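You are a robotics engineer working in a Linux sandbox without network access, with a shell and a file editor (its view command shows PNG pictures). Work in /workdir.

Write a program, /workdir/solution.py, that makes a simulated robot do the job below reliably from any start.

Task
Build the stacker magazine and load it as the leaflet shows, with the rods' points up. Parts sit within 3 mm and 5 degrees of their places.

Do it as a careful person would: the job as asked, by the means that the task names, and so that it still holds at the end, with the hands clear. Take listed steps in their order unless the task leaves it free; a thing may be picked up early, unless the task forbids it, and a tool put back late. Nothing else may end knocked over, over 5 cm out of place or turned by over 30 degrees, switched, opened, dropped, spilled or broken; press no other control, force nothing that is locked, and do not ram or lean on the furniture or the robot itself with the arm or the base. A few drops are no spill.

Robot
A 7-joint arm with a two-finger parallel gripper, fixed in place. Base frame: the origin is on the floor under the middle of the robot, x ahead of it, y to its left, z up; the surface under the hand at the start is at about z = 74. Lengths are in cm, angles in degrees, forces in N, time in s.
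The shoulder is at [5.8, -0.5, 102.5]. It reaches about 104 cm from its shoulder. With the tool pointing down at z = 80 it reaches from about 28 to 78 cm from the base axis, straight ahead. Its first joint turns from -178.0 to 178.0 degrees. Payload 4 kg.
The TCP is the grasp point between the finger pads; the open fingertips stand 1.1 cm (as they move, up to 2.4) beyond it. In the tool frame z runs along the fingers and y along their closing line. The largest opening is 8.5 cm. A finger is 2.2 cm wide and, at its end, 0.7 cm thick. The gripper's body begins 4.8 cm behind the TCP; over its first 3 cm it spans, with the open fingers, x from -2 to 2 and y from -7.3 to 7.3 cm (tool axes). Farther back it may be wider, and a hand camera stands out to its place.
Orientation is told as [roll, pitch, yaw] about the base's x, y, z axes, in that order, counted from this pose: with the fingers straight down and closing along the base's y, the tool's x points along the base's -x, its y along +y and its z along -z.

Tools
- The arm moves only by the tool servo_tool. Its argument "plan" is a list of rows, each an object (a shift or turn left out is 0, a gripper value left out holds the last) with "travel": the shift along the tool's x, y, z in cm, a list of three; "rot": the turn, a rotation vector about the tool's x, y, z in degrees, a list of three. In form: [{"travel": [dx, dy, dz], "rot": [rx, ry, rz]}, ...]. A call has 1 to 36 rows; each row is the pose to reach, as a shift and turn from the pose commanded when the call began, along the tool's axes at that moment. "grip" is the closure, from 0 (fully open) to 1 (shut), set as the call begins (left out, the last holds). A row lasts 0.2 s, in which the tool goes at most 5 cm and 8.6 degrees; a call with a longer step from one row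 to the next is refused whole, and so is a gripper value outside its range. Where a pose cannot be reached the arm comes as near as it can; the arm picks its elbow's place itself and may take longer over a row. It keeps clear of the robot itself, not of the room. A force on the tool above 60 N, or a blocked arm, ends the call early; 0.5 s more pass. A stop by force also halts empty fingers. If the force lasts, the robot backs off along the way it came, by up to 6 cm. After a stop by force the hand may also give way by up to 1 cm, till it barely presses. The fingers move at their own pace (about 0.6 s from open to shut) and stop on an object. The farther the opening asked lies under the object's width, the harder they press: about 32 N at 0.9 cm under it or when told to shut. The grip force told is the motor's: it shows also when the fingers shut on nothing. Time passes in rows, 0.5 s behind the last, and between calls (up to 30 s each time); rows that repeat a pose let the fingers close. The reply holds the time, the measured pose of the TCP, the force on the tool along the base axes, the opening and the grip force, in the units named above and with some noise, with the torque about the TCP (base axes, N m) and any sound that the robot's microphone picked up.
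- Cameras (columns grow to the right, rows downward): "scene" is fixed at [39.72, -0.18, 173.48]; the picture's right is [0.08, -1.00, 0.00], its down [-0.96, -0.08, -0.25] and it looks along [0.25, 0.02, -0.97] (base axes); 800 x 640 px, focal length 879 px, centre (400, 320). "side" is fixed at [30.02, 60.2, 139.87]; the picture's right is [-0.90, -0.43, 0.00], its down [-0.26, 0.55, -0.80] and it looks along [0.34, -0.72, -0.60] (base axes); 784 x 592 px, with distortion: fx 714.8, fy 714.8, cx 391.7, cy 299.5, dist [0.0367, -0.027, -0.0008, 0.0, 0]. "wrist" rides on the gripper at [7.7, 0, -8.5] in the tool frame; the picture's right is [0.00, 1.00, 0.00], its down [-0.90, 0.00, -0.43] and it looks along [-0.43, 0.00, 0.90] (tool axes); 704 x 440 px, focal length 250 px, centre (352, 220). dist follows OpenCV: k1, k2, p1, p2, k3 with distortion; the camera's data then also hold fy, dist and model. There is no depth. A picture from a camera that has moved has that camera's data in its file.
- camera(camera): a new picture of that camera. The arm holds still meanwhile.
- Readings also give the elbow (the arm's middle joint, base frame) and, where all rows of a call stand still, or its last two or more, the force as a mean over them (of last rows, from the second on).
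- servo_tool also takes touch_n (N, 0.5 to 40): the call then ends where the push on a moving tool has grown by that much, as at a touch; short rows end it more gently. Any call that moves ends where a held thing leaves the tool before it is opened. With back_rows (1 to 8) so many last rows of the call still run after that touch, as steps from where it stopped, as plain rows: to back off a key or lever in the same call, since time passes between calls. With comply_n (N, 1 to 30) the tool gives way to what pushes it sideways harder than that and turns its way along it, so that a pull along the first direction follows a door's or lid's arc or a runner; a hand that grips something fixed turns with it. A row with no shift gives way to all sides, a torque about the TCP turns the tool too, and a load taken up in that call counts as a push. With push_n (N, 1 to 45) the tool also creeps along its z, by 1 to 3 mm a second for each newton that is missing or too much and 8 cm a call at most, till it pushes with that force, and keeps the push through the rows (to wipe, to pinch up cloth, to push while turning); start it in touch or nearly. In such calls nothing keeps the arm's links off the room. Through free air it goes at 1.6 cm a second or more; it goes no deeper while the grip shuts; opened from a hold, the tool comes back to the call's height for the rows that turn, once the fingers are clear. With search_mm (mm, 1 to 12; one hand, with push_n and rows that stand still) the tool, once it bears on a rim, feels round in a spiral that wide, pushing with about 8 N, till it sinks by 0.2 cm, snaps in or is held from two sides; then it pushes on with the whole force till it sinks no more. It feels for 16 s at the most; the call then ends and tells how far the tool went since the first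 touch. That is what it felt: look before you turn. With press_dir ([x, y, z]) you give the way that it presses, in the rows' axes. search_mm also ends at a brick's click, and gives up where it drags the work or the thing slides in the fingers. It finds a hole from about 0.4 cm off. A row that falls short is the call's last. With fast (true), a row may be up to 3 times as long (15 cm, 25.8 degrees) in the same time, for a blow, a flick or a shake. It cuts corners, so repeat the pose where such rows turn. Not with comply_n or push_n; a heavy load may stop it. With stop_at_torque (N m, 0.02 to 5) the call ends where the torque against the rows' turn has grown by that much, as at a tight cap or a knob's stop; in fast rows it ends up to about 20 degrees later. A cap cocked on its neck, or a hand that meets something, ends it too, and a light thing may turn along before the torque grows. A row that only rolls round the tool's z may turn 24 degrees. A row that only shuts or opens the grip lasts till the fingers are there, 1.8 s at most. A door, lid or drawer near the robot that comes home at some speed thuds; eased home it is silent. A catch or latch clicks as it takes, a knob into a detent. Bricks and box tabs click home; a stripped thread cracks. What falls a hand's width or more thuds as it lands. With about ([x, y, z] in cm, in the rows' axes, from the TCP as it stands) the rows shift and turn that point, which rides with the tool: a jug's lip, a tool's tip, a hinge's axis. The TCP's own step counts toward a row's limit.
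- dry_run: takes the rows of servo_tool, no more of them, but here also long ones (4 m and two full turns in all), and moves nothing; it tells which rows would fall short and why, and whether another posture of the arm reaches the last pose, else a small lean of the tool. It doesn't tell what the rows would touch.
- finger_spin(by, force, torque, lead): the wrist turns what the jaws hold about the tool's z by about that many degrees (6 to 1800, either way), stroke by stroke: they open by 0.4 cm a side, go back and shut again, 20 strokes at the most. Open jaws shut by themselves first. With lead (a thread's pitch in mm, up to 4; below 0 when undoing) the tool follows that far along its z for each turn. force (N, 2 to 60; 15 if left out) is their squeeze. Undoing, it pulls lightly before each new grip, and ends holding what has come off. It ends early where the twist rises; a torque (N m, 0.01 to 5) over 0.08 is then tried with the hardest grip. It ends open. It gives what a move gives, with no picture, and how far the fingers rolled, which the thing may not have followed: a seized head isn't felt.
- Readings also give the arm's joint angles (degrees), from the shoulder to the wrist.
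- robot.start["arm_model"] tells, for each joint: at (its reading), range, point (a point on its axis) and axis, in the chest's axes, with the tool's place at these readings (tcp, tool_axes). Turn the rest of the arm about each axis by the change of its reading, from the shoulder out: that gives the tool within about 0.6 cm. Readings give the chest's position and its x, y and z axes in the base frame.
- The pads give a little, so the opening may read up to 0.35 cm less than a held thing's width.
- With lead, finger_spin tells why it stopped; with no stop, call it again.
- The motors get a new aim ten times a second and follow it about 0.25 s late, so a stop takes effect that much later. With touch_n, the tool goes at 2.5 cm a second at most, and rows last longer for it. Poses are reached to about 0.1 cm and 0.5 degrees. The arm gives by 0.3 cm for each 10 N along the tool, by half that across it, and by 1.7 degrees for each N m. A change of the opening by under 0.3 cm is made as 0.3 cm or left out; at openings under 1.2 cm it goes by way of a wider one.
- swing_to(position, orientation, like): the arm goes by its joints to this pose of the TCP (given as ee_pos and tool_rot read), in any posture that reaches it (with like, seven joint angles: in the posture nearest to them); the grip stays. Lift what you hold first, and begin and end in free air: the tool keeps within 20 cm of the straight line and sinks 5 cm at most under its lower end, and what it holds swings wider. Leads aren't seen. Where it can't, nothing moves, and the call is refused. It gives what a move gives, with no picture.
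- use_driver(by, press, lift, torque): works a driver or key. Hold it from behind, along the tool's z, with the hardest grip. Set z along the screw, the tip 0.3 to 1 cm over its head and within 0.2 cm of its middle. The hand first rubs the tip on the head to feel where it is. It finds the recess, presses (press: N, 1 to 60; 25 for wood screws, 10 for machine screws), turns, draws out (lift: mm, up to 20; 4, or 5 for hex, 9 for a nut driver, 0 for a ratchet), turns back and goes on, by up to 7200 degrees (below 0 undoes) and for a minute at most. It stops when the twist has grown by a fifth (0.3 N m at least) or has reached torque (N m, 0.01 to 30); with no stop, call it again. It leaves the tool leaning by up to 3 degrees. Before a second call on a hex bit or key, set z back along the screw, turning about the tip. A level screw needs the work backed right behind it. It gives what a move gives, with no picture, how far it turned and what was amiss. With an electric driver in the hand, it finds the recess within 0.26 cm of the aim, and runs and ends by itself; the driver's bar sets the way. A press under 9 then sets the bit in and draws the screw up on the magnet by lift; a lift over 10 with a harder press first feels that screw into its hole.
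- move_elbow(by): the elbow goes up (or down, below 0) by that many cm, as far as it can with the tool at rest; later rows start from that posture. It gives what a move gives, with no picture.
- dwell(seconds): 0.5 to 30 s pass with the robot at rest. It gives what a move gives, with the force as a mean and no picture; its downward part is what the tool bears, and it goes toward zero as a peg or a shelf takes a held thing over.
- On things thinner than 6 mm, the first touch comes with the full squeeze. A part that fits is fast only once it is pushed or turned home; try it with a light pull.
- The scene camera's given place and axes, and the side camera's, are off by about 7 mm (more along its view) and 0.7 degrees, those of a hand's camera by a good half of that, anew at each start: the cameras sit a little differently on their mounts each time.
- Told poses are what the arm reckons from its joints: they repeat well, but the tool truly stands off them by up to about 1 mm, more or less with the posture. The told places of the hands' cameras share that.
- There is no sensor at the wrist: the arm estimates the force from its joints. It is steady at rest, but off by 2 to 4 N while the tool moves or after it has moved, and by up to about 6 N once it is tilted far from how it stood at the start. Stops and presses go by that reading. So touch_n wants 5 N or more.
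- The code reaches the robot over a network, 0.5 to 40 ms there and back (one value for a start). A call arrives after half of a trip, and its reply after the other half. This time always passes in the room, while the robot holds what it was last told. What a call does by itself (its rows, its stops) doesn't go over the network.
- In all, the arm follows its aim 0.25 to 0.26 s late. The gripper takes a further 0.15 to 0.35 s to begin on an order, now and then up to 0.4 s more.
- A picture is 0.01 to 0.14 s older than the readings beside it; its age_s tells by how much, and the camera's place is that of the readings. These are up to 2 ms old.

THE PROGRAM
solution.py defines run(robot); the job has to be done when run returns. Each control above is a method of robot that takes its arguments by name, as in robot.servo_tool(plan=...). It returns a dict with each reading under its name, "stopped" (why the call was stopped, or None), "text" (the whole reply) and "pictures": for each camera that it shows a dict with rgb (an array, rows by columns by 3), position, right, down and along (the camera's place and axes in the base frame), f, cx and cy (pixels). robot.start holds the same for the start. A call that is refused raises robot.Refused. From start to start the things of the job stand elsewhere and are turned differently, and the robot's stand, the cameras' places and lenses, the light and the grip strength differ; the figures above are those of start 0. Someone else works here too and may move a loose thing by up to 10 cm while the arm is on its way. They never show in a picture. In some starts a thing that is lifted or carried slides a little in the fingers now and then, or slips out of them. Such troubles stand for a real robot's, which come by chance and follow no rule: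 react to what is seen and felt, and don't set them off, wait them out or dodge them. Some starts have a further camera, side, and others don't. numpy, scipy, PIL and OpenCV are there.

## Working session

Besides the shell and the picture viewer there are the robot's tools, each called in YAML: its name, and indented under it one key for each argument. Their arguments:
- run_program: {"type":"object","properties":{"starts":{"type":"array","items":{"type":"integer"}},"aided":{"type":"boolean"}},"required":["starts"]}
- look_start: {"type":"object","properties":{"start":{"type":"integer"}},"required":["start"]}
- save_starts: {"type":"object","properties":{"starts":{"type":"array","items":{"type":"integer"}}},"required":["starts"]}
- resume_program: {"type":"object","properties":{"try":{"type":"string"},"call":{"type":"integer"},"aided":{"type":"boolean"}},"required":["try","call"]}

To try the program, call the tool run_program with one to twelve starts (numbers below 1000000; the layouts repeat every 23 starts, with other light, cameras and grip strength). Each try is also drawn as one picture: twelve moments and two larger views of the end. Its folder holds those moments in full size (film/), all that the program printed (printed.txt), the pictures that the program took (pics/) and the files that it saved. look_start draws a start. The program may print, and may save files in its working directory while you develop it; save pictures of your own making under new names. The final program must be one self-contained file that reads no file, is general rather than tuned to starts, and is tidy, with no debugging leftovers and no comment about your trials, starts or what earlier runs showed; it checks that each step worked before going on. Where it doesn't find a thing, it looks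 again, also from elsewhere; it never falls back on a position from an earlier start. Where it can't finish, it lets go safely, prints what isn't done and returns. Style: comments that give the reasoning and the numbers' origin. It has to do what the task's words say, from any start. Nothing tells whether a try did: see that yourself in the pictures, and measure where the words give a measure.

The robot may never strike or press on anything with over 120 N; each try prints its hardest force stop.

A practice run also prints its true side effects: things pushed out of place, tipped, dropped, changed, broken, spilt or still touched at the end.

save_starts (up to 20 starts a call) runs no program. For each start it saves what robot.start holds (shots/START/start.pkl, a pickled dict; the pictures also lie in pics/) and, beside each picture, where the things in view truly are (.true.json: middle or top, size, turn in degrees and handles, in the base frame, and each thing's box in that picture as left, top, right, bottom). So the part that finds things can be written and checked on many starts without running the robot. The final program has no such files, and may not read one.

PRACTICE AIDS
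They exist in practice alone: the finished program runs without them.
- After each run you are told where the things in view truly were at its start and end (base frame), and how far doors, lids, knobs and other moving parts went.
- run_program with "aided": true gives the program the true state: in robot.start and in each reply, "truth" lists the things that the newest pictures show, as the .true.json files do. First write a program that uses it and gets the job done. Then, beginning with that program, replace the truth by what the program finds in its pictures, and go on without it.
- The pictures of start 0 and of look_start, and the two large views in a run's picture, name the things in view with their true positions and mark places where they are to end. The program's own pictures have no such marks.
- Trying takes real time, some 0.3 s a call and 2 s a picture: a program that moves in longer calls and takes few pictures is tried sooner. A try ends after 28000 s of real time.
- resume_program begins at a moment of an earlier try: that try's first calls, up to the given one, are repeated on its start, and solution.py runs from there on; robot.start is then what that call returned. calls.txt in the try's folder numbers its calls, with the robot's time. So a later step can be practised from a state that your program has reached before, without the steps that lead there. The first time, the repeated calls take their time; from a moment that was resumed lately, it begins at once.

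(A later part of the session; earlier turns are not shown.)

View /workdir/tmp/a.png

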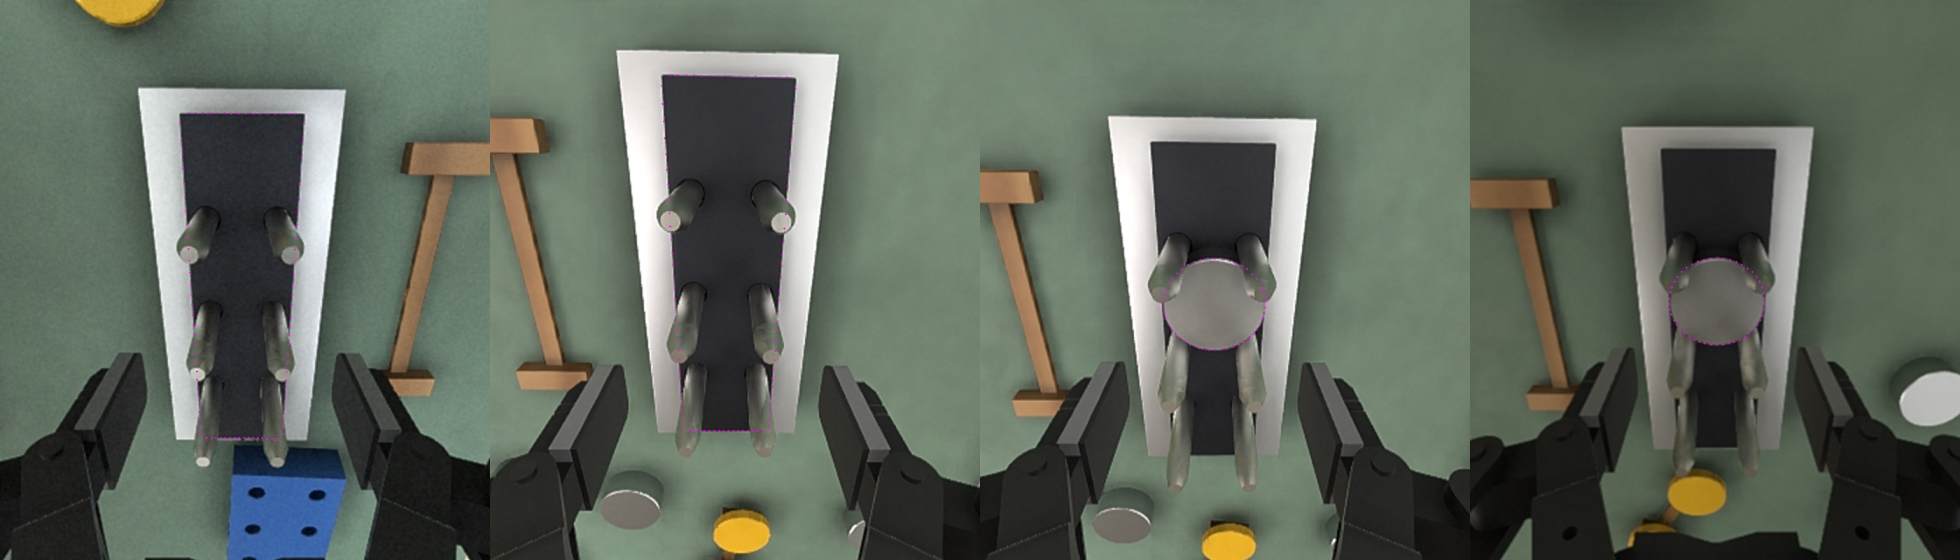

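```bash
cd /workdir && ls && wc -l src/* && cat build.sh && cat src/a_geometry.py src/b_vision.py
```

```text
__pycache__
build.sh
pics
runs
shots
solution.py
src
start0
tmp
  221 src/a_geometry.py
  259 src/b_vision.py
  122 src/c_arm.py
   69 src/d_planning.py
  104 src/e_bench.py
  290 src/f_job.py
   71 src/z_dev.py
 1136 total
#!/bin/sh
cd /workdir; cat src/[a-f]_*.py > solution.py; [ "$1" = dev ] && cat src/z_dev.py >> solution.py; python -m py_compile solution.py && wc -l solution.py
"""Builds the stacker magazine and loads it, in the leaflet's order.

Six rods go into the base, points up; the lift plate goes down over them; then each of the two
pockets between the rods gets a slug, a spacer disc and a second slug.

Everything is measured with the wrist camera, whose mount is first calibrated on the base. Each
part is looked at again just before it is gripped, once more in the fingers just before it is put
down, and a last time after it is let go. Lengths are in cm, angles in degrees, forces in N.
"""
from dataclasses import dataclass, replace
from itertools import count, cycle, product

import cv2
import numpy as np
from numpy.linalg import inv, norm
from scipy.ndimage import map_coordinates
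from scipy.optimize import least_squares
from scipy.spatial import cKDTree
from scipy.spatial.transform import Rotation

# --------------------------------------------------------------------------------------------
# Frames (4 x 4 matrices)
# --------------------------------------------------------------------------------------------

UP = np.array([0.0, 0.0, 1.0])


def frame(position=(0, 0, 0), turn=(0, 0, 0)):
    """The frame at a position, turned by a rotation vector."""
    pose = np.eye(4)
    pose[:3, :3] = Rotation.from_rotvec(turn, degrees=True).as_matrix()
    pose[:3, 3] = position
    return pose


def turn_of(pose):
    return Rotation.from_matrix(pose[:3, :3]).as_rotvec(degrees=True)


def place_of(pose):
    return pose[:3, 3].copy()


def heading_of(pose):
    """Where a frame's x axis points, seen from above."""
    return np.degrees(np.arctan2(pose[1, 0], pose[0, 0]))


def lean_of(pose):
    """The angle between a frame's z axis and the vertical."""
    return np.degrees(np.arccos(min(1.0, abs(pose[2, 2]))))


def raised(pose, by):
    return frame(by * UP) @ pose


def at_height(pose, z):
    return raised(pose, z - pose[2, 3])


def placed(pose, position):
    return frame(position - place_of(pose)) @ pose


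def turned_like(pose, other):
    """The pose, or the same turned by half a circle, whichever is nearer to the other."""
    return pose if pose[:3, 0] @ other[:3, 0] >= 0 else pose @ frame(turn=180 * UP)


def carry(pose, points):
    return np.asarray(points, float) @ pose[:3, :3].T + pose[:3, 3]


def apart(a, b):
    """The level distance between two frames."""
    return norm(a[:2, 3] - b[:2, 3])


def wrapped(angle):
    return (angle + 180) % 360 - 180


# --------------------------------------------------------------------------------------------
# The parts
# --------------------------------------------------------------------------------------------

@dataclass(frozen=True)
class Shape:
    """An upright block or cylinder. Its frame lies in the middle of its top, x along its length."""
    name: str
    colour: str
    length: float
    width: float
    height: float
    round: bool = False
    shiny: bool = False     # shiny sides mirror the table, so that only the top's rim shows

    def rim(self):
        """Points round the top's rim, and their outward normals."""
        if self.round:
            angle = np.arange(0, 2 * np.pi, np.pi / 24)
            normals = np.c_[np.cos(angle), np.sin(angle), 0 * angle]
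            return normals * self.width / 2, normals
        points, normals = [], []
        a, b = self.length / 2, self.width / 2
        for side in (-1, 1):
            for x in np.linspace(0.4 - a, a - 0.4, 30):
                points.append((x, side * b, 0))
                normals.append((0, side, 0))
            for y in np.linspace(0.4 - b, b - 0.4, 16):
                points.append((side * a, y, 0))
                normals.append((side, 0, 0))
        return np.array(points, float), np.array(normals, float)

    def top(self):
        """Points all over the top, 5 mm apart at most."""
        x, y = (np.linspace(-size / 2, size / 2, int(size / 0.5) + 2) for size in (self.length, self.width))
        points = np.array(list(product(x, y, [0.0])))
        return points[norm(points, axis=1) <= self.width / 2] if self.round else points

    def hull(self):
        """Points round the top and round the underside."""
        points = self.rim()[0]
        if not self.round:
            points = corners([((-self.length / 2, self.length / 2), (-self.width / 2, self.width / 2), (0.0,))])
        return np.r_[points, points - self.height * UP]


@dataclass
class Thing:
    shape: Shape
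    pose: np.ndarray


# Sizes as measured on the parts.
BASE = Shape("base", "steel", 22.0, 9.6, 2.6, shiny=True)
RACK = Shape("rod block", "blue", 13.2, 8.8, 3.0)
PLATE = Shape("lift plate", "black", 20.0, 5.7, 0.8)
SLUG = Shape("slug", "steel", 5.0, 5.0, 2.0, round=True, shiny=True)
DISC = Shape("spacer disc", "orange", 5.0, 5.0, 0.8, round=True)
ROD = Shape("rod", "steel", 1.2, 1.2, 8.6, round=True, shiny=True)
ROD_TIP = Shape("rod's tip", "bright", 0.64, 0.64, 0.0, round=True, shiny=True)
LEAFLET = Shape("leaflet", "paper", 42.0, 4.0, 0.0)     # the strip along its foot

TABLE_Z = 74.0
REST_HEIGHT = 1.2           # the wooden rests under the discs and the plate
LEAFLET_SLOPE = 62.0
BASE_HOLES = [(x, y) for x in (-5.2, 0.0, 5.2) for y in (-1.8, 1.8)]
BASE_HOLE_RADIUS, BASE_HOLE_DEPTH, BASE_HOLE_CHAMFER = 0.63, 1.8, 0.07
RACK_HOLES = [(x, y) for x in (-4.6, 0.0, 4.6) for y in (-2.4, 2.4)]
RACK_HOLE_DEPTH = 2.4
POCKETS = (-2.6, 2.6)       # midway between the pairs of rods

# --------------------------------------------------------------------------------------------
# The arm and the hand
# --------------------------------------------------------------------------------------------

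SHOULDER = np.array([6.0, 0.0, 102.5])      # from the arm model, as is the next line
WRIST_TO_TCP = 30.95
REACH = 72.3                # shoulder to wrist with the elbow still bent by 20 degrees
NEAREST = 24.0              # and with the elbow folded as far as it goes, plus 2 cm
MOST_TWIST = 140.0          # the last joint turns by 175 degrees; the elbow's swing takes the rest
FULL_OPENING = 8.5
HAND_DOWN = np.diag([1.0, -1.0, -1.0, 1.0])
CAMERA_BLOCK = ((2.0, 10.0), (-3.0, 3.0), (-12.0, -7.3))
WRIST_BLOCK = ((-4.5, 4.5), (-4.5, 4.5), (-WRIST_TO_TCP, -9.0))


def hand_at(position, heading, pitch=0.0):
    """The hand pointing down with its camera towards heading; pitch swings the tips that way."""
    return frame(position, heading * UP) @ HAND_DOWN @ frame(turn=(0, pitch, 0))


def wrist_of(hand):
    """Where the wrist is for this pose of the hand, seen from the shoulder."""
    return carry(hand, (0, 0, -WRIST_TO_TCP)) - SHOULDER


def bearing_of(hand):
    x, y, _ = wrist_of(hand)
    return np.degrees(np.arctan2(y, x))


def twist_of(hand):
    """The hand's heading against the arm's bearing, which is about the last joint's angle."""
    return wrapped(heading_of(hand) - bearing_of(hand))


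def in_reach(hand):
    return NEAREST <= norm(wrist_of(hand)) <= REACH and abs(twist_of(hand)) <= MOST_TWIST


def within_reach(hand):
    """The pose, drawn in towards the shoulder as far as it has to be."""
    x, y, z = wrist_of(hand)
    excess = max(0.0, 1 - np.sqrt((REACH - 0.5) ** 2 - z ** 2) / np.hypot(x, y))
    return frame((-excess * x, -excess * y, 0)) @ hand


def fingertip(opening):
    """How far the tips stand beyond the TCP: they swing on 5.7 cm links, 1.1 cm when wide open."""
    return np.sqrt(5.715 ** 2 - (opening / 2 - 0.5) ** 2) - 3.21


def hand_blocks(opening):
    """The fingers, their links and the palm as blocks (x, y and z ranges in the tool's frame)."""
    pad, tip = opening / 2, fingertip(opening)
    blocks = [((-2.0, 2.0), (-7.3, 7.3), (-9.0, -4.8))]
    for side in (-1, 1):
        for half_width, inner, outer, start, end in ((1.1, 0.0, 0.75, 0.0, 1.2),
                                                     (1.1, 0.0, 1.45, 1.2, 3.9),
                                                     (1.9, 0.1, 3.1, 3.9, 7.5)):
            blocks.append(((-half_width, half_width), (side * (pad + inner), side * (pad + outer)),
                           (tip - end, tip - start)))
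    return blocks



def corners(blocks):
    return np.array([corner for block in blocks for corner in product(*block)])

# --------------------------------------------------------------------------------------------
# Seeing
# --------------------------------------------------------------------------------------------

def ramp(value, zero, one):
    return np.clip((value - zero) / (one - zero), 0, 1)


def colour_maps(rgb, clear):
    """How well each pixel fits each colour, from 0 to 1.

    Colours are log ratios to the table's green, which takes out exposure and colour cast. Against
    it, grey is 0.14 less green; warmth (red over blue) is -0.9 for the rod block, -0.1 for the
    plate, 0.04 for steel, 0.23 for the floor, 0.6 for wood and 1.3 for the discs; and the plate
    is 0.9 darker.
    """
    red, green, blue = np.log(cv2.GaussianBlur(rgb, (0, 0), 0.9) + 4).transpose(2, 0, 1)
    light, grey, warm = green, (red + blue) / 2 - green, red - blue
    plain = clear & (abs(warm) < 0.3) & (light > 3.9)
    table = plain & (grey < np.percentile(grey[plain], 8) + 0.05)
    light, grey, warm = (v - np.median(v[table]) for v in (light, grey, warm))
    not_green = ramp(grey, 0.05, 0.10)
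    neutral = ramp(warm, -0.35, -0.22) * ramp(warm, 0.21, 0.13)
    return {"table": ramp(abs(grey), 0.09, 0.05) * ramp(abs(warm), 0.2, 0.12),
            "steel": not_green * neutral * ramp(light, -0.8, -0.55),
            "black": not_green * neutral * ramp(light, -0.45, -0.65),
            "paper": not_green * ramp(light, -0.7, -0.4),
            "bright": ramp(light + 3 * np.minimum(grey, 0.14) - np.maximum(-warm - 0.1, 0), -0.4, 1.2),
            "blue": ramp(warm, -0.35, -0.55),
            "wood": ramp(warm, 0.33, 0.43) * ramp(warm, 0.95, 0.8) * ramp(grey, -0.06, 0.0),
            "orange": ramp(warm, 0.7, 0.95) * ramp(grey, 0.0, -0.08)}


class View:
    """A picture of the wrist camera; mount is the camera's frame in the hand's."""

    def __init__(self, picture, hand, opening, mount):
        self.rgb = np.asarray(picture["rgb"], np.float32)
        self.focal = picture["f"]
        self.centre = np.array([picture["cx"], picture["cy"]]) - 0.5
        self.hand, self.camera = hand, hand @ mount
        self.clear = np.ones(self.rgb.shape[:2], np.float32)     # 0 where the table is hidden
        for block in hand_blocks(opening):
            self.hide(carry(hand, corners([block])))
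        self.colours = colour_maps(self.rgb, self.clear > 0)
        self.smooth = cv2.GaussianBlur(self.rgb, (0, 0), 0.6)

    def hide(self, points):
        outline = cv2.convexHull(np.round(self.pixels(points)).astype(np.int32))
        cv2.fillConvexPoly(self.clear, outline, 0)
        cv2.polylines(self.clear, [outline], True, 0, 4)

    def pixels(self, points, camera=None):
        local = carry(inv(self.camera if camera is None else camera), points)
        return local[..., :2] / np.maximum(local[..., 2:], 0.1) * self.focal + self.centre

    @staticmethod
    def sample(image, pixels, order=1):
        return map_coordinates(image, [pixels[..., 1], pixels[..., 0]], order=order)

    def rim(self, thing):
        """The rim's points, their normals and their numbers.

        A matt side that faces the camera shows its upper or its lower edge, as the light falls,
        so there each point is listed twice.
        """
        points, normals = thing.shape.rim()
        eye = carry(inv(thing.pose), place_of(self.camera))
        facing = np.flatnonzero((((eye - points) * normals).sum(axis=1) > 0) & (not thing.shape.shiny))
        numbers = np.r_[np.arange(len(points)), facing]
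        return np.r_[points, points[facing] - thing.shape.height * UP], normals[numbers], numbers

    def edges(self, pose, points, normals, colour, window):
        """Seeks an edge across each rim point, within so many pixels, with the colour inside it.

        Gives the edge's pixels, the directions across it, which points are in view, and which of
        those have an edge.
        """
        middle = self.pixels(carry(pose, points))
        along = self.pixels(carry(pose, points + 0.01 * np.cross(UP, normals))) - middle
        across = along[:, ::-1] * (1, -1) / (norm(along, axis=1)[:, None] + 1e-9)
        outward = self.pixels(carry(pose, points + 0.01 * normals)) - middle
        across *= np.sign((outward * across).sum(axis=1))[:, None]
        steps = np.arange(-window - 0.5, window + 0.51, 0.25)
        line = middle[:, None] + steps[None, :, None] * across[:, None]
        profile = np.stack([self.sample(self.smooth[..., c], line) for c in range(3)], axis=-1)
        rise = norm(profile[:, 4:] - profile[:, :-4], axis=-1)      # over one pixel
        line = line[:, 2:-2]
        inside = self.sample(self.colours[colour], line - 2.5 * across[:, None])
        outside = self.sample(self.colours[colour], line + 2.5 * across[:, None])
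        weight = (0.15 + inside) * (1.5 - outside)
        peak = np.zeros_like(rise, bool)
        peak[:, 1:-1] = (rise[:, 1:-1] >= rise[:, :-2]) & (rise[:, 1:-1] > rise[:, 2:])
        rows, best = np.arange(len(points)), np.argmax(peak * rise * weight, axis=1)
        # The edge's middle is the centre of the rise within a pixel of its peak.
        share = np.maximum(rise - 0.6 * rise[rows, best][:, None], 0) + 1e-9
        share *= abs(np.arange(rise.shape[1]) - best[:, None]) <= 4
        found = (line * share[..., None]).sum(axis=1) / share.sum(axis=1)[:, None]
        visible = np.minimum(self.sample(self.clear, middle - 2 * across),
                             self.sample(self.clear, middle + 2 * across)) > 0.99
        good = visible & peak[rows, best] & (rise[rows, best] > 6) & (inside[rows, best] > 0.2)
        return found, across, visible, good


def fit(thing, views, slack, error=0.3):
    """Moves a thing's rim onto the edges in the views. Gives the thing and its support.

    slack is how far it is expected to be off along and about its own axes (0 holds that one), and
    error how far off the rim may be at first. The support is the share of the rim in view that
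    lies on an edge, taken for the worse of the thing's two directions: long sides alone don't
    tell where a block ends.
    """
    slack = np.array(slack, float)
    free = slack > 0

    def posed(values):
        change = np.zeros(6)
        change[free] = values
        return thing.pose @ frame(change[:3], change[3:])

    def misses(values):
        pose = posed(values)
        return np.concatenate([((view.pixels(carry(pose, points)) - found) * across).sum(axis=1)
                               for view, points, found, across in matches])

    facings = thing.shape.rim()[1][:, :2] ** 2
    values = np.zeros(free.sum())
    for share in (1.0, 0.6, 0.3, 0.0, 0.0):
        now, matches, matched, in_view = Thing(thing.shape, posed(values)), [], [], 0
        for index, view in enumerate(views):
            scale = view.focal / norm(place_of(now.pose) - place_of(view.camera))
            points, normals, numbers = view.rim(now)
            found, across, visible, good = view.edges(now.pose, points, normals, thing.shape.colour,
                                                      np.ceil(2 + share * error * scale))
            matches.append((view, points[good], found[good], across[good]))
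            matched += list(index * len(facings) + numbers[good])
            in_view += facings[np.unique(numbers[visible])].sum(axis=0)
        if len(matched) < 10:
            return thing, 0.0
        values = least_squares(lambda v: np.r_[misses(v), 0.3 * v / slack[free]], values,
                               loss="soft_l1" if share else "cauchy", f_scale=0.5, max_nfev=20).x
    hits = facings[np.unique(np.array(matched)[abs(misses(values)) < 0.9]) % len(facings)].sum(axis=0)
    return Thing(thing.shape, posed(values)), min(hits / np.maximum(in_view, 0.3 * facings.sum(axis=0)))


def recognise(guesses, views, error=0.5):
    """Fits a thing to the views, and gives it and its support.

    Height and lean show only faintly in the size and shape of a rim. So they are taken from the
    first guess, unless a later one, or leaving them free, fits clearly better.
    """
    shape = guesses[0].shape
    turn = 0 if shape.round else 3
    tries = [(guess, (1, 1, 0, 0, 0, turn)) for guess in guesses]
    if shape not in (BASE, RACK):
        tries.append((guesses[-1], (1, 1, 0.7, 8, 8, turn)))
    best, most = guesses[0], 0.0
    for guess, slack in tries:
        if most < 0.87:
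            found, support = fit(guess, views, slack, error)
            if support > most + 0.13:
                best, most = found, support
    return best, most


def plan_view(views, colour, z, centre, half, step):
    """The colour's map on the level z, averaged over the views: the map, where it is known, and its grid."""
    x, y = (c + np.arange(-h, h + step / 2, step) for c, h in zip(centre, np.broadcast_to(half, 2)))
    grid = np.stack([*np.meshgrid(x, y), np.full((len(y), len(x)), z)], axis=-1)
    total, weight = np.zeros((2, len(y), len(x)), np.float32)
    for view in views:
        pixels = view.pixels(grid)
        nearness = view.sample(view.clear, pixels) / norm(grid - place_of(view.camera), axis=-1) ** 2
        total += nearness * view.sample(view.colours[colour], pixels)
        weight += nearness
    return total / np.maximum(weight, 1e-9), (weight > 1e-9).astype(np.float32), grid


def footprint(shape, heading, step, margin, size):
    """The shape's plan, grown by a margin, as a square filter that sums to its area in cells."""
    cells = np.arange(-size, size + 1) * step
    x, y = np.meshgrid(cells, cells)
    if shape.round:
        outside = np.hypot(x, y) - shape.width / 2
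    else:
        cos, sin = np.cos(np.radians(heading)), np.sin(np.radians(heading))
        outside = np.maximum(abs(x * cos + y * sin) - shape.length / 2,
                             abs(y * cos - x * sin) - shape.width / 2)
    return ramp(outside - margin, step / 2, -step / 2).astype(np.float32)


def spot(shape, views, z, centre, half, least=0.45):
    """Rough places, best first, where the shape's colour fills its outline and not the band round it."""
    step, band = min(0.4, shape.width / 14), min(1.2, shape.width / 3)
    level, known, grid = plan_view(views, shape.colour, z, centre[:2],
                                   np.add(half, shape.length / 2 + band), step)
    size = int((np.hypot(shape.length, shape.width) / 2 + 1.5 * band) / step)

    def mean(kernel):
        seen, total = (cv2.filter2D(image, -1, kernel / kernel.sum(), borderType=cv2.BORDER_CONSTANT)
                       for image in (known, level * known))
        return total / np.maximum(seen, 1e-3), seen

    headings = [0] if shape.round else range(-180, 0, 4)
    scores = []
    for heading in headings:
        inner = footprint(shape, heading, step, 0, size)
        inside, seen = mean(inner)
        around, _ = mean(footprint(shape, heading, step, band, size) - inner)
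        scores.append((inside - around) * ramp(seen, 0.3, 0.7))
    score, heading = np.max(scores, axis=0), np.take(headings, np.argmax(scores, axis=0))
    score[(abs(grid[..., :2] - centre[:2]) > np.add(half, step)).any(axis=-1)] = 0
    things = []
    while score.max() > least and len(things) < 8:
        cell = np.unravel_index(score.argmax(), score.shape)
        things.append(Thing(shape, frame(grid[cell], heading[cell] * UP)))
        score[norm(grid - grid[cell], axis=-1) < 0.45 * (shape.length + shape.width)] = 0
    return things


def calibrate(mount, base, views, z_slack=0.15):
    """Refines the camera's mount and the base's pose together, from the base's rim and holes.

    Gives both, and the base's support. The views take the new mount.
    """
    points, normals = BASE.rim()
    circle = np.array([(np.cos(a), np.sin(a), 0) for a in np.arange(0, 6.28, np.pi / 6)])
    holes = np.concatenate([(x, y, -BASE_HOLE_CHAMFER) + BASE_HOLE_RADIUS * circle for x, y in BASE_HOLES])
    points, normals = np.r_[points, holes], np.r_[normals, -np.tile(circle, (6, 1))]
    on_rim = np.arange(len(points)) < len(points) - len(holes)
    # The mount is good to 4 mm and 0.4 degrees. The last unknown is by how much blur makes a
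    # bright face look larger, in pixels.
    slack = np.array([0.4, 0.4, 0.4, 0.5, 0.5, 0.5, 2, 2, z_slack, 5, 0.3])

    def unpack(v):
        return mount @ frame(v[:3], v[3:6]), base.pose @ frame(v[6:9], v[9] * UP)

    def misses(v):
        camera, pose = unpack(v)
        return np.concatenate([
            ((view.pixels(carry(pose, points[good]), view.hand @ camera) - found[good]) * across[good])
            .sum(axis=1) + v[10] for view, found, across, good in matches])

    values = np.zeros(len(slack))
    for window in (16, 10, 6, 3, 2, 2):
        camera, pose = unpack(values)
        matches = []
        for view in views:
            view.camera = view.hand @ camera
            found, across, _, good = view.edges(pose, points, normals, "steel", window)
            matches.append((view, found, across, good & (on_rim | (window <= 3))))
        values = least_squares(lambda v: np.r_[misses(v), 0.5 * v / slack], values,
                               loss="soft_l1", f_scale=0.4).x
    camera, pose = unpack(values)
    for view in views:
        view.camera = view.hand @ camera
    return camera, Thing(BASE, pose), fit(Thing(BASE, pose), views, (1, 1, 0, 0, 0, 1), 0.1)[1]
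```

```bash
cd /workdir && cat src/c_arm.py src/d_planning.py src/e_bench.py
```

```text
# --------------------------------------------------------------------------------------------
# Moving
# --------------------------------------------------------------------------------------------

class Mishap(Exception):
    """A step went wrong in a way that a fresh look and another try may mend."""


class Unfinished(Exception):
    """The job can't go on."""


CLEAR_Z = 84.5      # 1.1 cm over the points of the seated rods, the tallest things on the table


def lifted(hand, held=None):
    """The hand raised until it, and the thing that it holds, pass over the rods."""
    points = corners(hand_blocks(0.0 if held is None else held.shape.width) + [CAMERA_BLOCK])
    if held is not None:
        points = np.r_[points, carry(held.pose, held.shape.hull())]
    return raised(hand, max(0.0, CLEAR_Z - carry(hand, points)[:, 2].min()))


class Arm:
    """Takes the hand to poses in the base frame, and keeps track of what it holds."""

    def __init__(self, robot):
        self.robot = robot
        self.held = None        # a Thing in the hand's frame
        self.read(robot.start)
        self.aim = self.pose    # the commanded pose, from which a call's rows count
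        picture = robot.start["pictures"]["wrist"]
        camera = frame(picture["position"])
        camera[:3, :3] = np.transpose([picture[axis] for axis in ("right", "down", "along")])
        self.mount = inv(self.pose) @ camera

    def read(self, reply):
        turn = Rotation.from_euler("xyz", reply["tool_rot"], degrees=True)
        self.pose = frame(reply["ee_pos"], turn.as_rotvec(degrees=True)) @ np.diag([-1, 1, -1, 1])
        self.opening = reply["gripper_width"]
        self.last_joint = reply["joint angles"][-1]

    def look(self):
        picture = self.robot.camera(camera="wrist")["pictures"]["wrist"]
        return View(picture, self.pose, self.opening, self.mount)

    def servo(self, poses, **options):
        """Runs one call through these poses. Tells whether it was stopped early."""
        steps = [inv(self.aim) @ pose for pose in poses]
        reply = self.robot.servo_tool(plan=[{"travel": place_of(step).tolist(), "rot": turn_of(step).tolist()}
                                            for step in steps], **options)
        self.read(reply)
        stopped = bool(reply["stopped"]) or norm(place_of(self.pose) - place_of(poses[-1])) > 1.0
        self.aim = self.pose if stopped or "push_n" in options else poses[-1]
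        if self.held and self.opening < self.held.shape.width - 0.6:
            name, self.held = self.held.shape.name, None
            raise Mishap(f"the {name} slipped out of the fingers")
        return stopped

    def path(self, goal, step):
        """Poses from the aim to the goal, in rows of at most step cm and 8 degrees.

        The hand turns the way that keeps the last joint in range. The wrist, not the TCP, goes
        straight over the table, so that all poses between two reachable ones are reachable too.
        """
        start = self.aim
        twist = self.last_joint + wrapped(twist_of(start) - self.last_joint)
        turn = twist_of(goal) + bearing_of(goal) - twist - bearing_of(start)
        lean = turn_of(inv(frame(turn=turn * UP) @ start) @ goal)

        def pose_at(share):
            pose = frame(turn=share * turn * UP) @ start @ frame(turn=share * lean)
            pose[:3, 3] += (1 - share) * wrist_of(start) + share * wrist_of(goal) - wrist_of(pose)
            return at_height(pose, (1 - share) * start[2, 3] + share * goal[2, 3])

        for rows in count(1):
            poses = [pose_at(share) for share in np.linspace(0, 1, rows + 1)]
            if rows * 8 >= abs(turn) + norm(lean) and all(
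                    norm(place_of(a) - place_of(b)) <= step for a, b in zip(poses, poses[1:])):
                return poses[1:]

    def follow(self, goal, step, **options):
        """Goes to the goal unless it is stopped, and tells whether it was."""
        poses = self.path(goal, step)
        # A call has 36 rows at most, and its turn has to stay under half a circle.
        per_call = 36 if abs(twist_of(goal) - self.last_joint) < 60 else 20
        return any(self.servo(poses[first:first + per_call], **options)
                   for first in range(0, len(poses), per_call))

    def move(self, goal, step=4.5):
        """Goes through free air."""
        if self.follow(goal, step):
            raise Mishap("the arm was stopped on its way")
        # After a stop the commanded pose is known only roughly. Readings in free air scatter
        # round it by half a millimetre, so each of them draws the estimate a little closer.
        error = inv(self.aim) @ self.pose
        self.aim = self.aim @ frame(0.25 * place_of(error), 0.25 * turn_of(error))

    def lower(self, goal, step=0.5, touch=8.0):
        """Goes down to the goal or to a touch. Tells how far above the goal the hand ended."""
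        self.follow(goal, step, touch_n=touch)
        return self.pose[2, 3] - goal[2, 3]

    def rise(self, step=3.0):
        goal = lifted(self.aim, self.held)
        if goal[2, 3] > self.aim[2, 3] + 0.3:
            self.move(goal, step)

    def travel(self, goal):
        """Goes up clear of everything, and over to the goal or the place above it."""
        self.rise()
        self.move(lifted(goal, self.held))

    def open_to(self, opening):
        self.held = None
        self.servo([self.aim], grip=1 - opening / FULL_OPENING)

    def feel_for_hole(self):
        """Pushes down lightly and spirals out by up to 5 mm, till the held thing sinks."""
        down = (self.aim[:3, :3].T @ -UP).tolist()
        self.servo([self.aim] * 3, push_n=10.0, search_mm=5.0, press_dir=down)

# --------------------------------------------------------------------------------------------
# Choosing how to hold a part
# --------------------------------------------------------------------------------------------

@dataclass(frozen=True)
class Handling:
    depths: tuple       # how far the fingertips go below the part's top, best first
    take: float         # the opening on the way down to the part
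    leave: float        # the opening that lets it go between the rods


# A rod is held over the pads' whole length, so that it can't swivel. On the 8 mm parts the tips
# stay 1 mm above the underside, clear of the table and of what the part is put on.
HANDLING = {ROD: Handling((3.8,), 2.6, 2.4),
            PLATE: Handling((0.7, 0.5), 7.0, 6.6),
            SLUG: Handling((1.3,), 6.8, 6.0),
            DISC: Handling((0.7,), 6.6, 6.0)}


def grips(shape):
    """Ways to hold a part, as (cost, the hand's pose in the part's frame).

    The hand is best upright, in the middle and deep. Pitching it brings the wrist nearer to the
    shoulder; the part then sits towards the fingertips' lower corner.
    """
    depths = HANDLING[shape].depths
    headings = range(0, 360, 15 if shape.round else 180)
    shifts = (0,) if shape.round else (0, -1.5, 1.5, -3, 3)
    for heading, pitch, depth, shift in product(headings, (0, 10, 20, 30, 40), depths, shifts):
        to_corner = 0.02 * pitch
        sunk = depth - (1.1 - to_corner) * np.sin(np.radians(pitch))
        yield (0.12 * pitch + 0.4 * abs(shift) + 8 * (depths[0] - depth),
               hand_at((shift, 0, -sunk), heading, pitch) @ frame((to_corner, 0, -fingertip(shape.width))))


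def solid(thing):
    """Points over a thing's top and down its sides, to the table."""
    top = carry(thing.pose, thing.shape.top())
    rim = carry(thing.pose, thing.shape.rim()[0])
    return np.concatenate([top] + [rim - depth * UP for depth in np.arange(0, top[:, 2].max() - TABLE_Z, 0.7)])


def clearance(hand, opening, obstacles):
    """The least gap between the hand and the obstacles' points.

    The points go down to the table, so this holds for the hand's way down from above too.
    """
    ranges = np.sort(hand_blocks(opening) + [CAMERA_BLOCK, WRIST_BLOCK], axis=-1)
    points = carry(inv(hand), obstacles)
    points = points[(abs(points[:, :2]) < 12).all(axis=1)][:, None]
    outside = np.maximum(np.maximum(ranges[..., 0] - points, points - ranges[..., 1]), 0)
    return norm(outside, axis=-1).min(initial=np.inf)


def awkwardness(hand, held, opening, obstacles, table_z):
    """The cost of a pose at which the fingers open from a held thing; infinite where it won't do."""
    if not (in_reach(hand) and in_reach(lifted(hand, held))):
        return np.inf
    openings = (opening, held.shape.width)
    if min(carry(hand, corners(hand_blocks(w) + [CAMERA_BLOCK]))[:, 2].min() for w in openings) < table_z:
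        return np.inf
    gap = min(clearance(hand, w, obstacles) for w in openings)
    return np.inf if gap < 0.25 else 2 * max(0.0, 1 - gap) ** 2 + 0.003 * abs(twist_of(hand))


def seats(shape, place):
    """All poses in which a part sits in a place; it may be turned about its own axis."""
    return [place @ frame(turn=turn * UP) for turn in range(0, 360, 15 if shape.round else 180)]

# --------------------------------------------------------------------------------------------
# What is where
# --------------------------------------------------------------------------------------------

TABLE_MIDDLE, TABLE_HALF = np.array([62.0, 3.0]), (34.0, 55.0)      # the arm's working area
SEEN = 0.6          # a real rim has at least this share of it on edges, look-alikes have less


class Bench:
    """The things on the table, as last seen."""

    def __init__(self):
        self.z = TABLE_Z
        self.base = self.rack = None
        self.slots = list(RACK_HOLES)       # those that still have their rod
        self.loose = []
        self.fitted = []                    # what is in the magazine, in the base's frame
        self.scenery = np.empty((0, 3))
        self.views = []

    def levels(self, shape):
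        """The heights of a thing's top when it lies flat."""
        return [self.z + shape.height + floor for floor in (0, REST_HEIGHT)[:1 + (shape in (PLATE, DISC))]]

    def search(self, shape, views, centre=TABLE_MIDDLE, half=TABLE_HALF):
        """The things of a shape that lie on the table or on a rest, best first."""
        found = [recognise([guess], views, 0.8)
                 for z in self.levels(shape) for guess in spot(shape, views, z, centre, half)]
        things = []
        for thing, support in sorted(found, key=lambda pair: -pair[1]):
            if support > SEEN and lean_of(thing.pose) < 30 and all(apart(thing.pose, other.pose) > 3 for other in things):
                things.append(thing)
        return things

    def refresh(self, thing, views):
        """Updates a thing's pose from the views; someone may have moved it by 10 cm. Tells if it was seen."""
        flat = [Thing(thing.shape, frame((*thing.pose[:2, 3], z), heading_of(thing.pose) * UP))
                for z in self.levels(thing.shape) if abs(z - thing.pose[2, 3]) < 0.6]
        found, support = recognise(flat + [thing], views)
        if support < SEEN + 0.1 or apart(found.pose, thing.pose) > 0.8:
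            others = [other for other in self.loose if other is not thing and other.shape is thing.shape]
            near = [new for new in self.search(thing.shape, views, place_of(thing.pose), 12)
                    if not self.in_magazine(new) and all(apart(new.pose, o.pose) > 3 for o in others)]
            if near:
                found = min(near, key=lambda new: apart(new.pose, thing.pose))
            elif support < SEEN:
                return False
        thing.pose = turned_like(found.pose, thing.pose)
        return True

    def in_magazine(self, thing):
        return any(part.shape is thing.shape and apart(self.base.pose @ part.pose, thing.pose) < 1.5
                   for part in self.fitted)

    def take_stock(self, views):
        """Finds everything anew in views of the whole table."""
        self.views = views
        for block in ("base", "rack"):
            known = getattr(self, block)
            for thing in self.search(BASE if block == "base" else RACK, views)[:1]:
                setattr(self, block, Thing(thing.shape, turned_like(thing.pose, known.pose)) if known else thing)
        self.loose = [thing for shape in (PLATE, SLUG, DISC) for thing in self.search(shape, views)
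                      if not self.in_magazine(thing)]
        self.scenery = np.r_[self.rests(views), self.leaflet(views)]

    def rests(self, views):
        wood, _, grid = plan_view(views, "wood", self.z + REST_HEIGHT, TABLE_MIDDLE, TABLE_HALF, 0.4)
        points = grid[wood > 0.5]
        # Where a disc's orange blends into the green, it passes for wood.
        for disc in (thing for thing in self.loose if thing.shape is DISC):
            points = points[norm(points[:, :2] - disc.pose[:2, 3], axis=1) > DISC.width / 2 + 0.8]
        return points - 0.3 * UP    # so that a fingertip just above a rest counts as clear

    def leaflet(self, views):
        """Points over the leaflet, which stands behind the base and leans away."""
        behind = place_of(self.base.pose) + (22, 0, 0)
        for foot in spot(LEAFLET, views, self.z, behind, (10, 20), least=0.3)[:1]:
            away = np.sign(foot.pose[0, 1])
            return carry(foot.pose, [(x, away * (z / np.tan(np.radians(LEAFLET_SLOPE)) - 2.5), z)
                                     for x in range(-24, 25) for z in range(28)])
        return np.empty((0, 3))

    def rod_in(self, slot):
        return Thing(ROD, self.rack.pose @ frame((*slot, ROD.height - RACK_HOLE_DEPTH)))

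    def obstacles(self, but=None):
        things = [self.base, self.rack, *map(self.rod_in, self.slots), *self.loose,
                  *(Thing(part.shape, self.base.pose @ part.pose) for part in self.fitted)]
        return np.concatenate([self.scenery] + [
            solid(thing) for thing in things
            if not (but and thing.shape is but.shape and apart(thing.pose, but.pose) < 1)])

    def free_places(self, shape):
        """Poses on the bare table with room for a part and for the fingers round it, nearest the base first."""
        step = 1.0
        bare, _, grid = plan_view(self.views, "table", self.z, TABLE_MIDDLE, TABLE_HALF, step)
        bare[cKDTree(self.obstacles()[:, :2]).query(grid[..., :2])[0] < step] = 0
        places = []
        for heading in [0] if shape.round else range(0, 180, 30):
            room = footprint(shape, heading, step, 2.5, 16)
            fits = cv2.filter2D(bare, -1, room / room.sum(), borderType=cv2.BORDER_CONSTANT) > 0.985
            places += [frame(point + shape.height * UP, heading * UP) for point in grid[::2, ::2][fits[::2, ::2]]]
        return places
```

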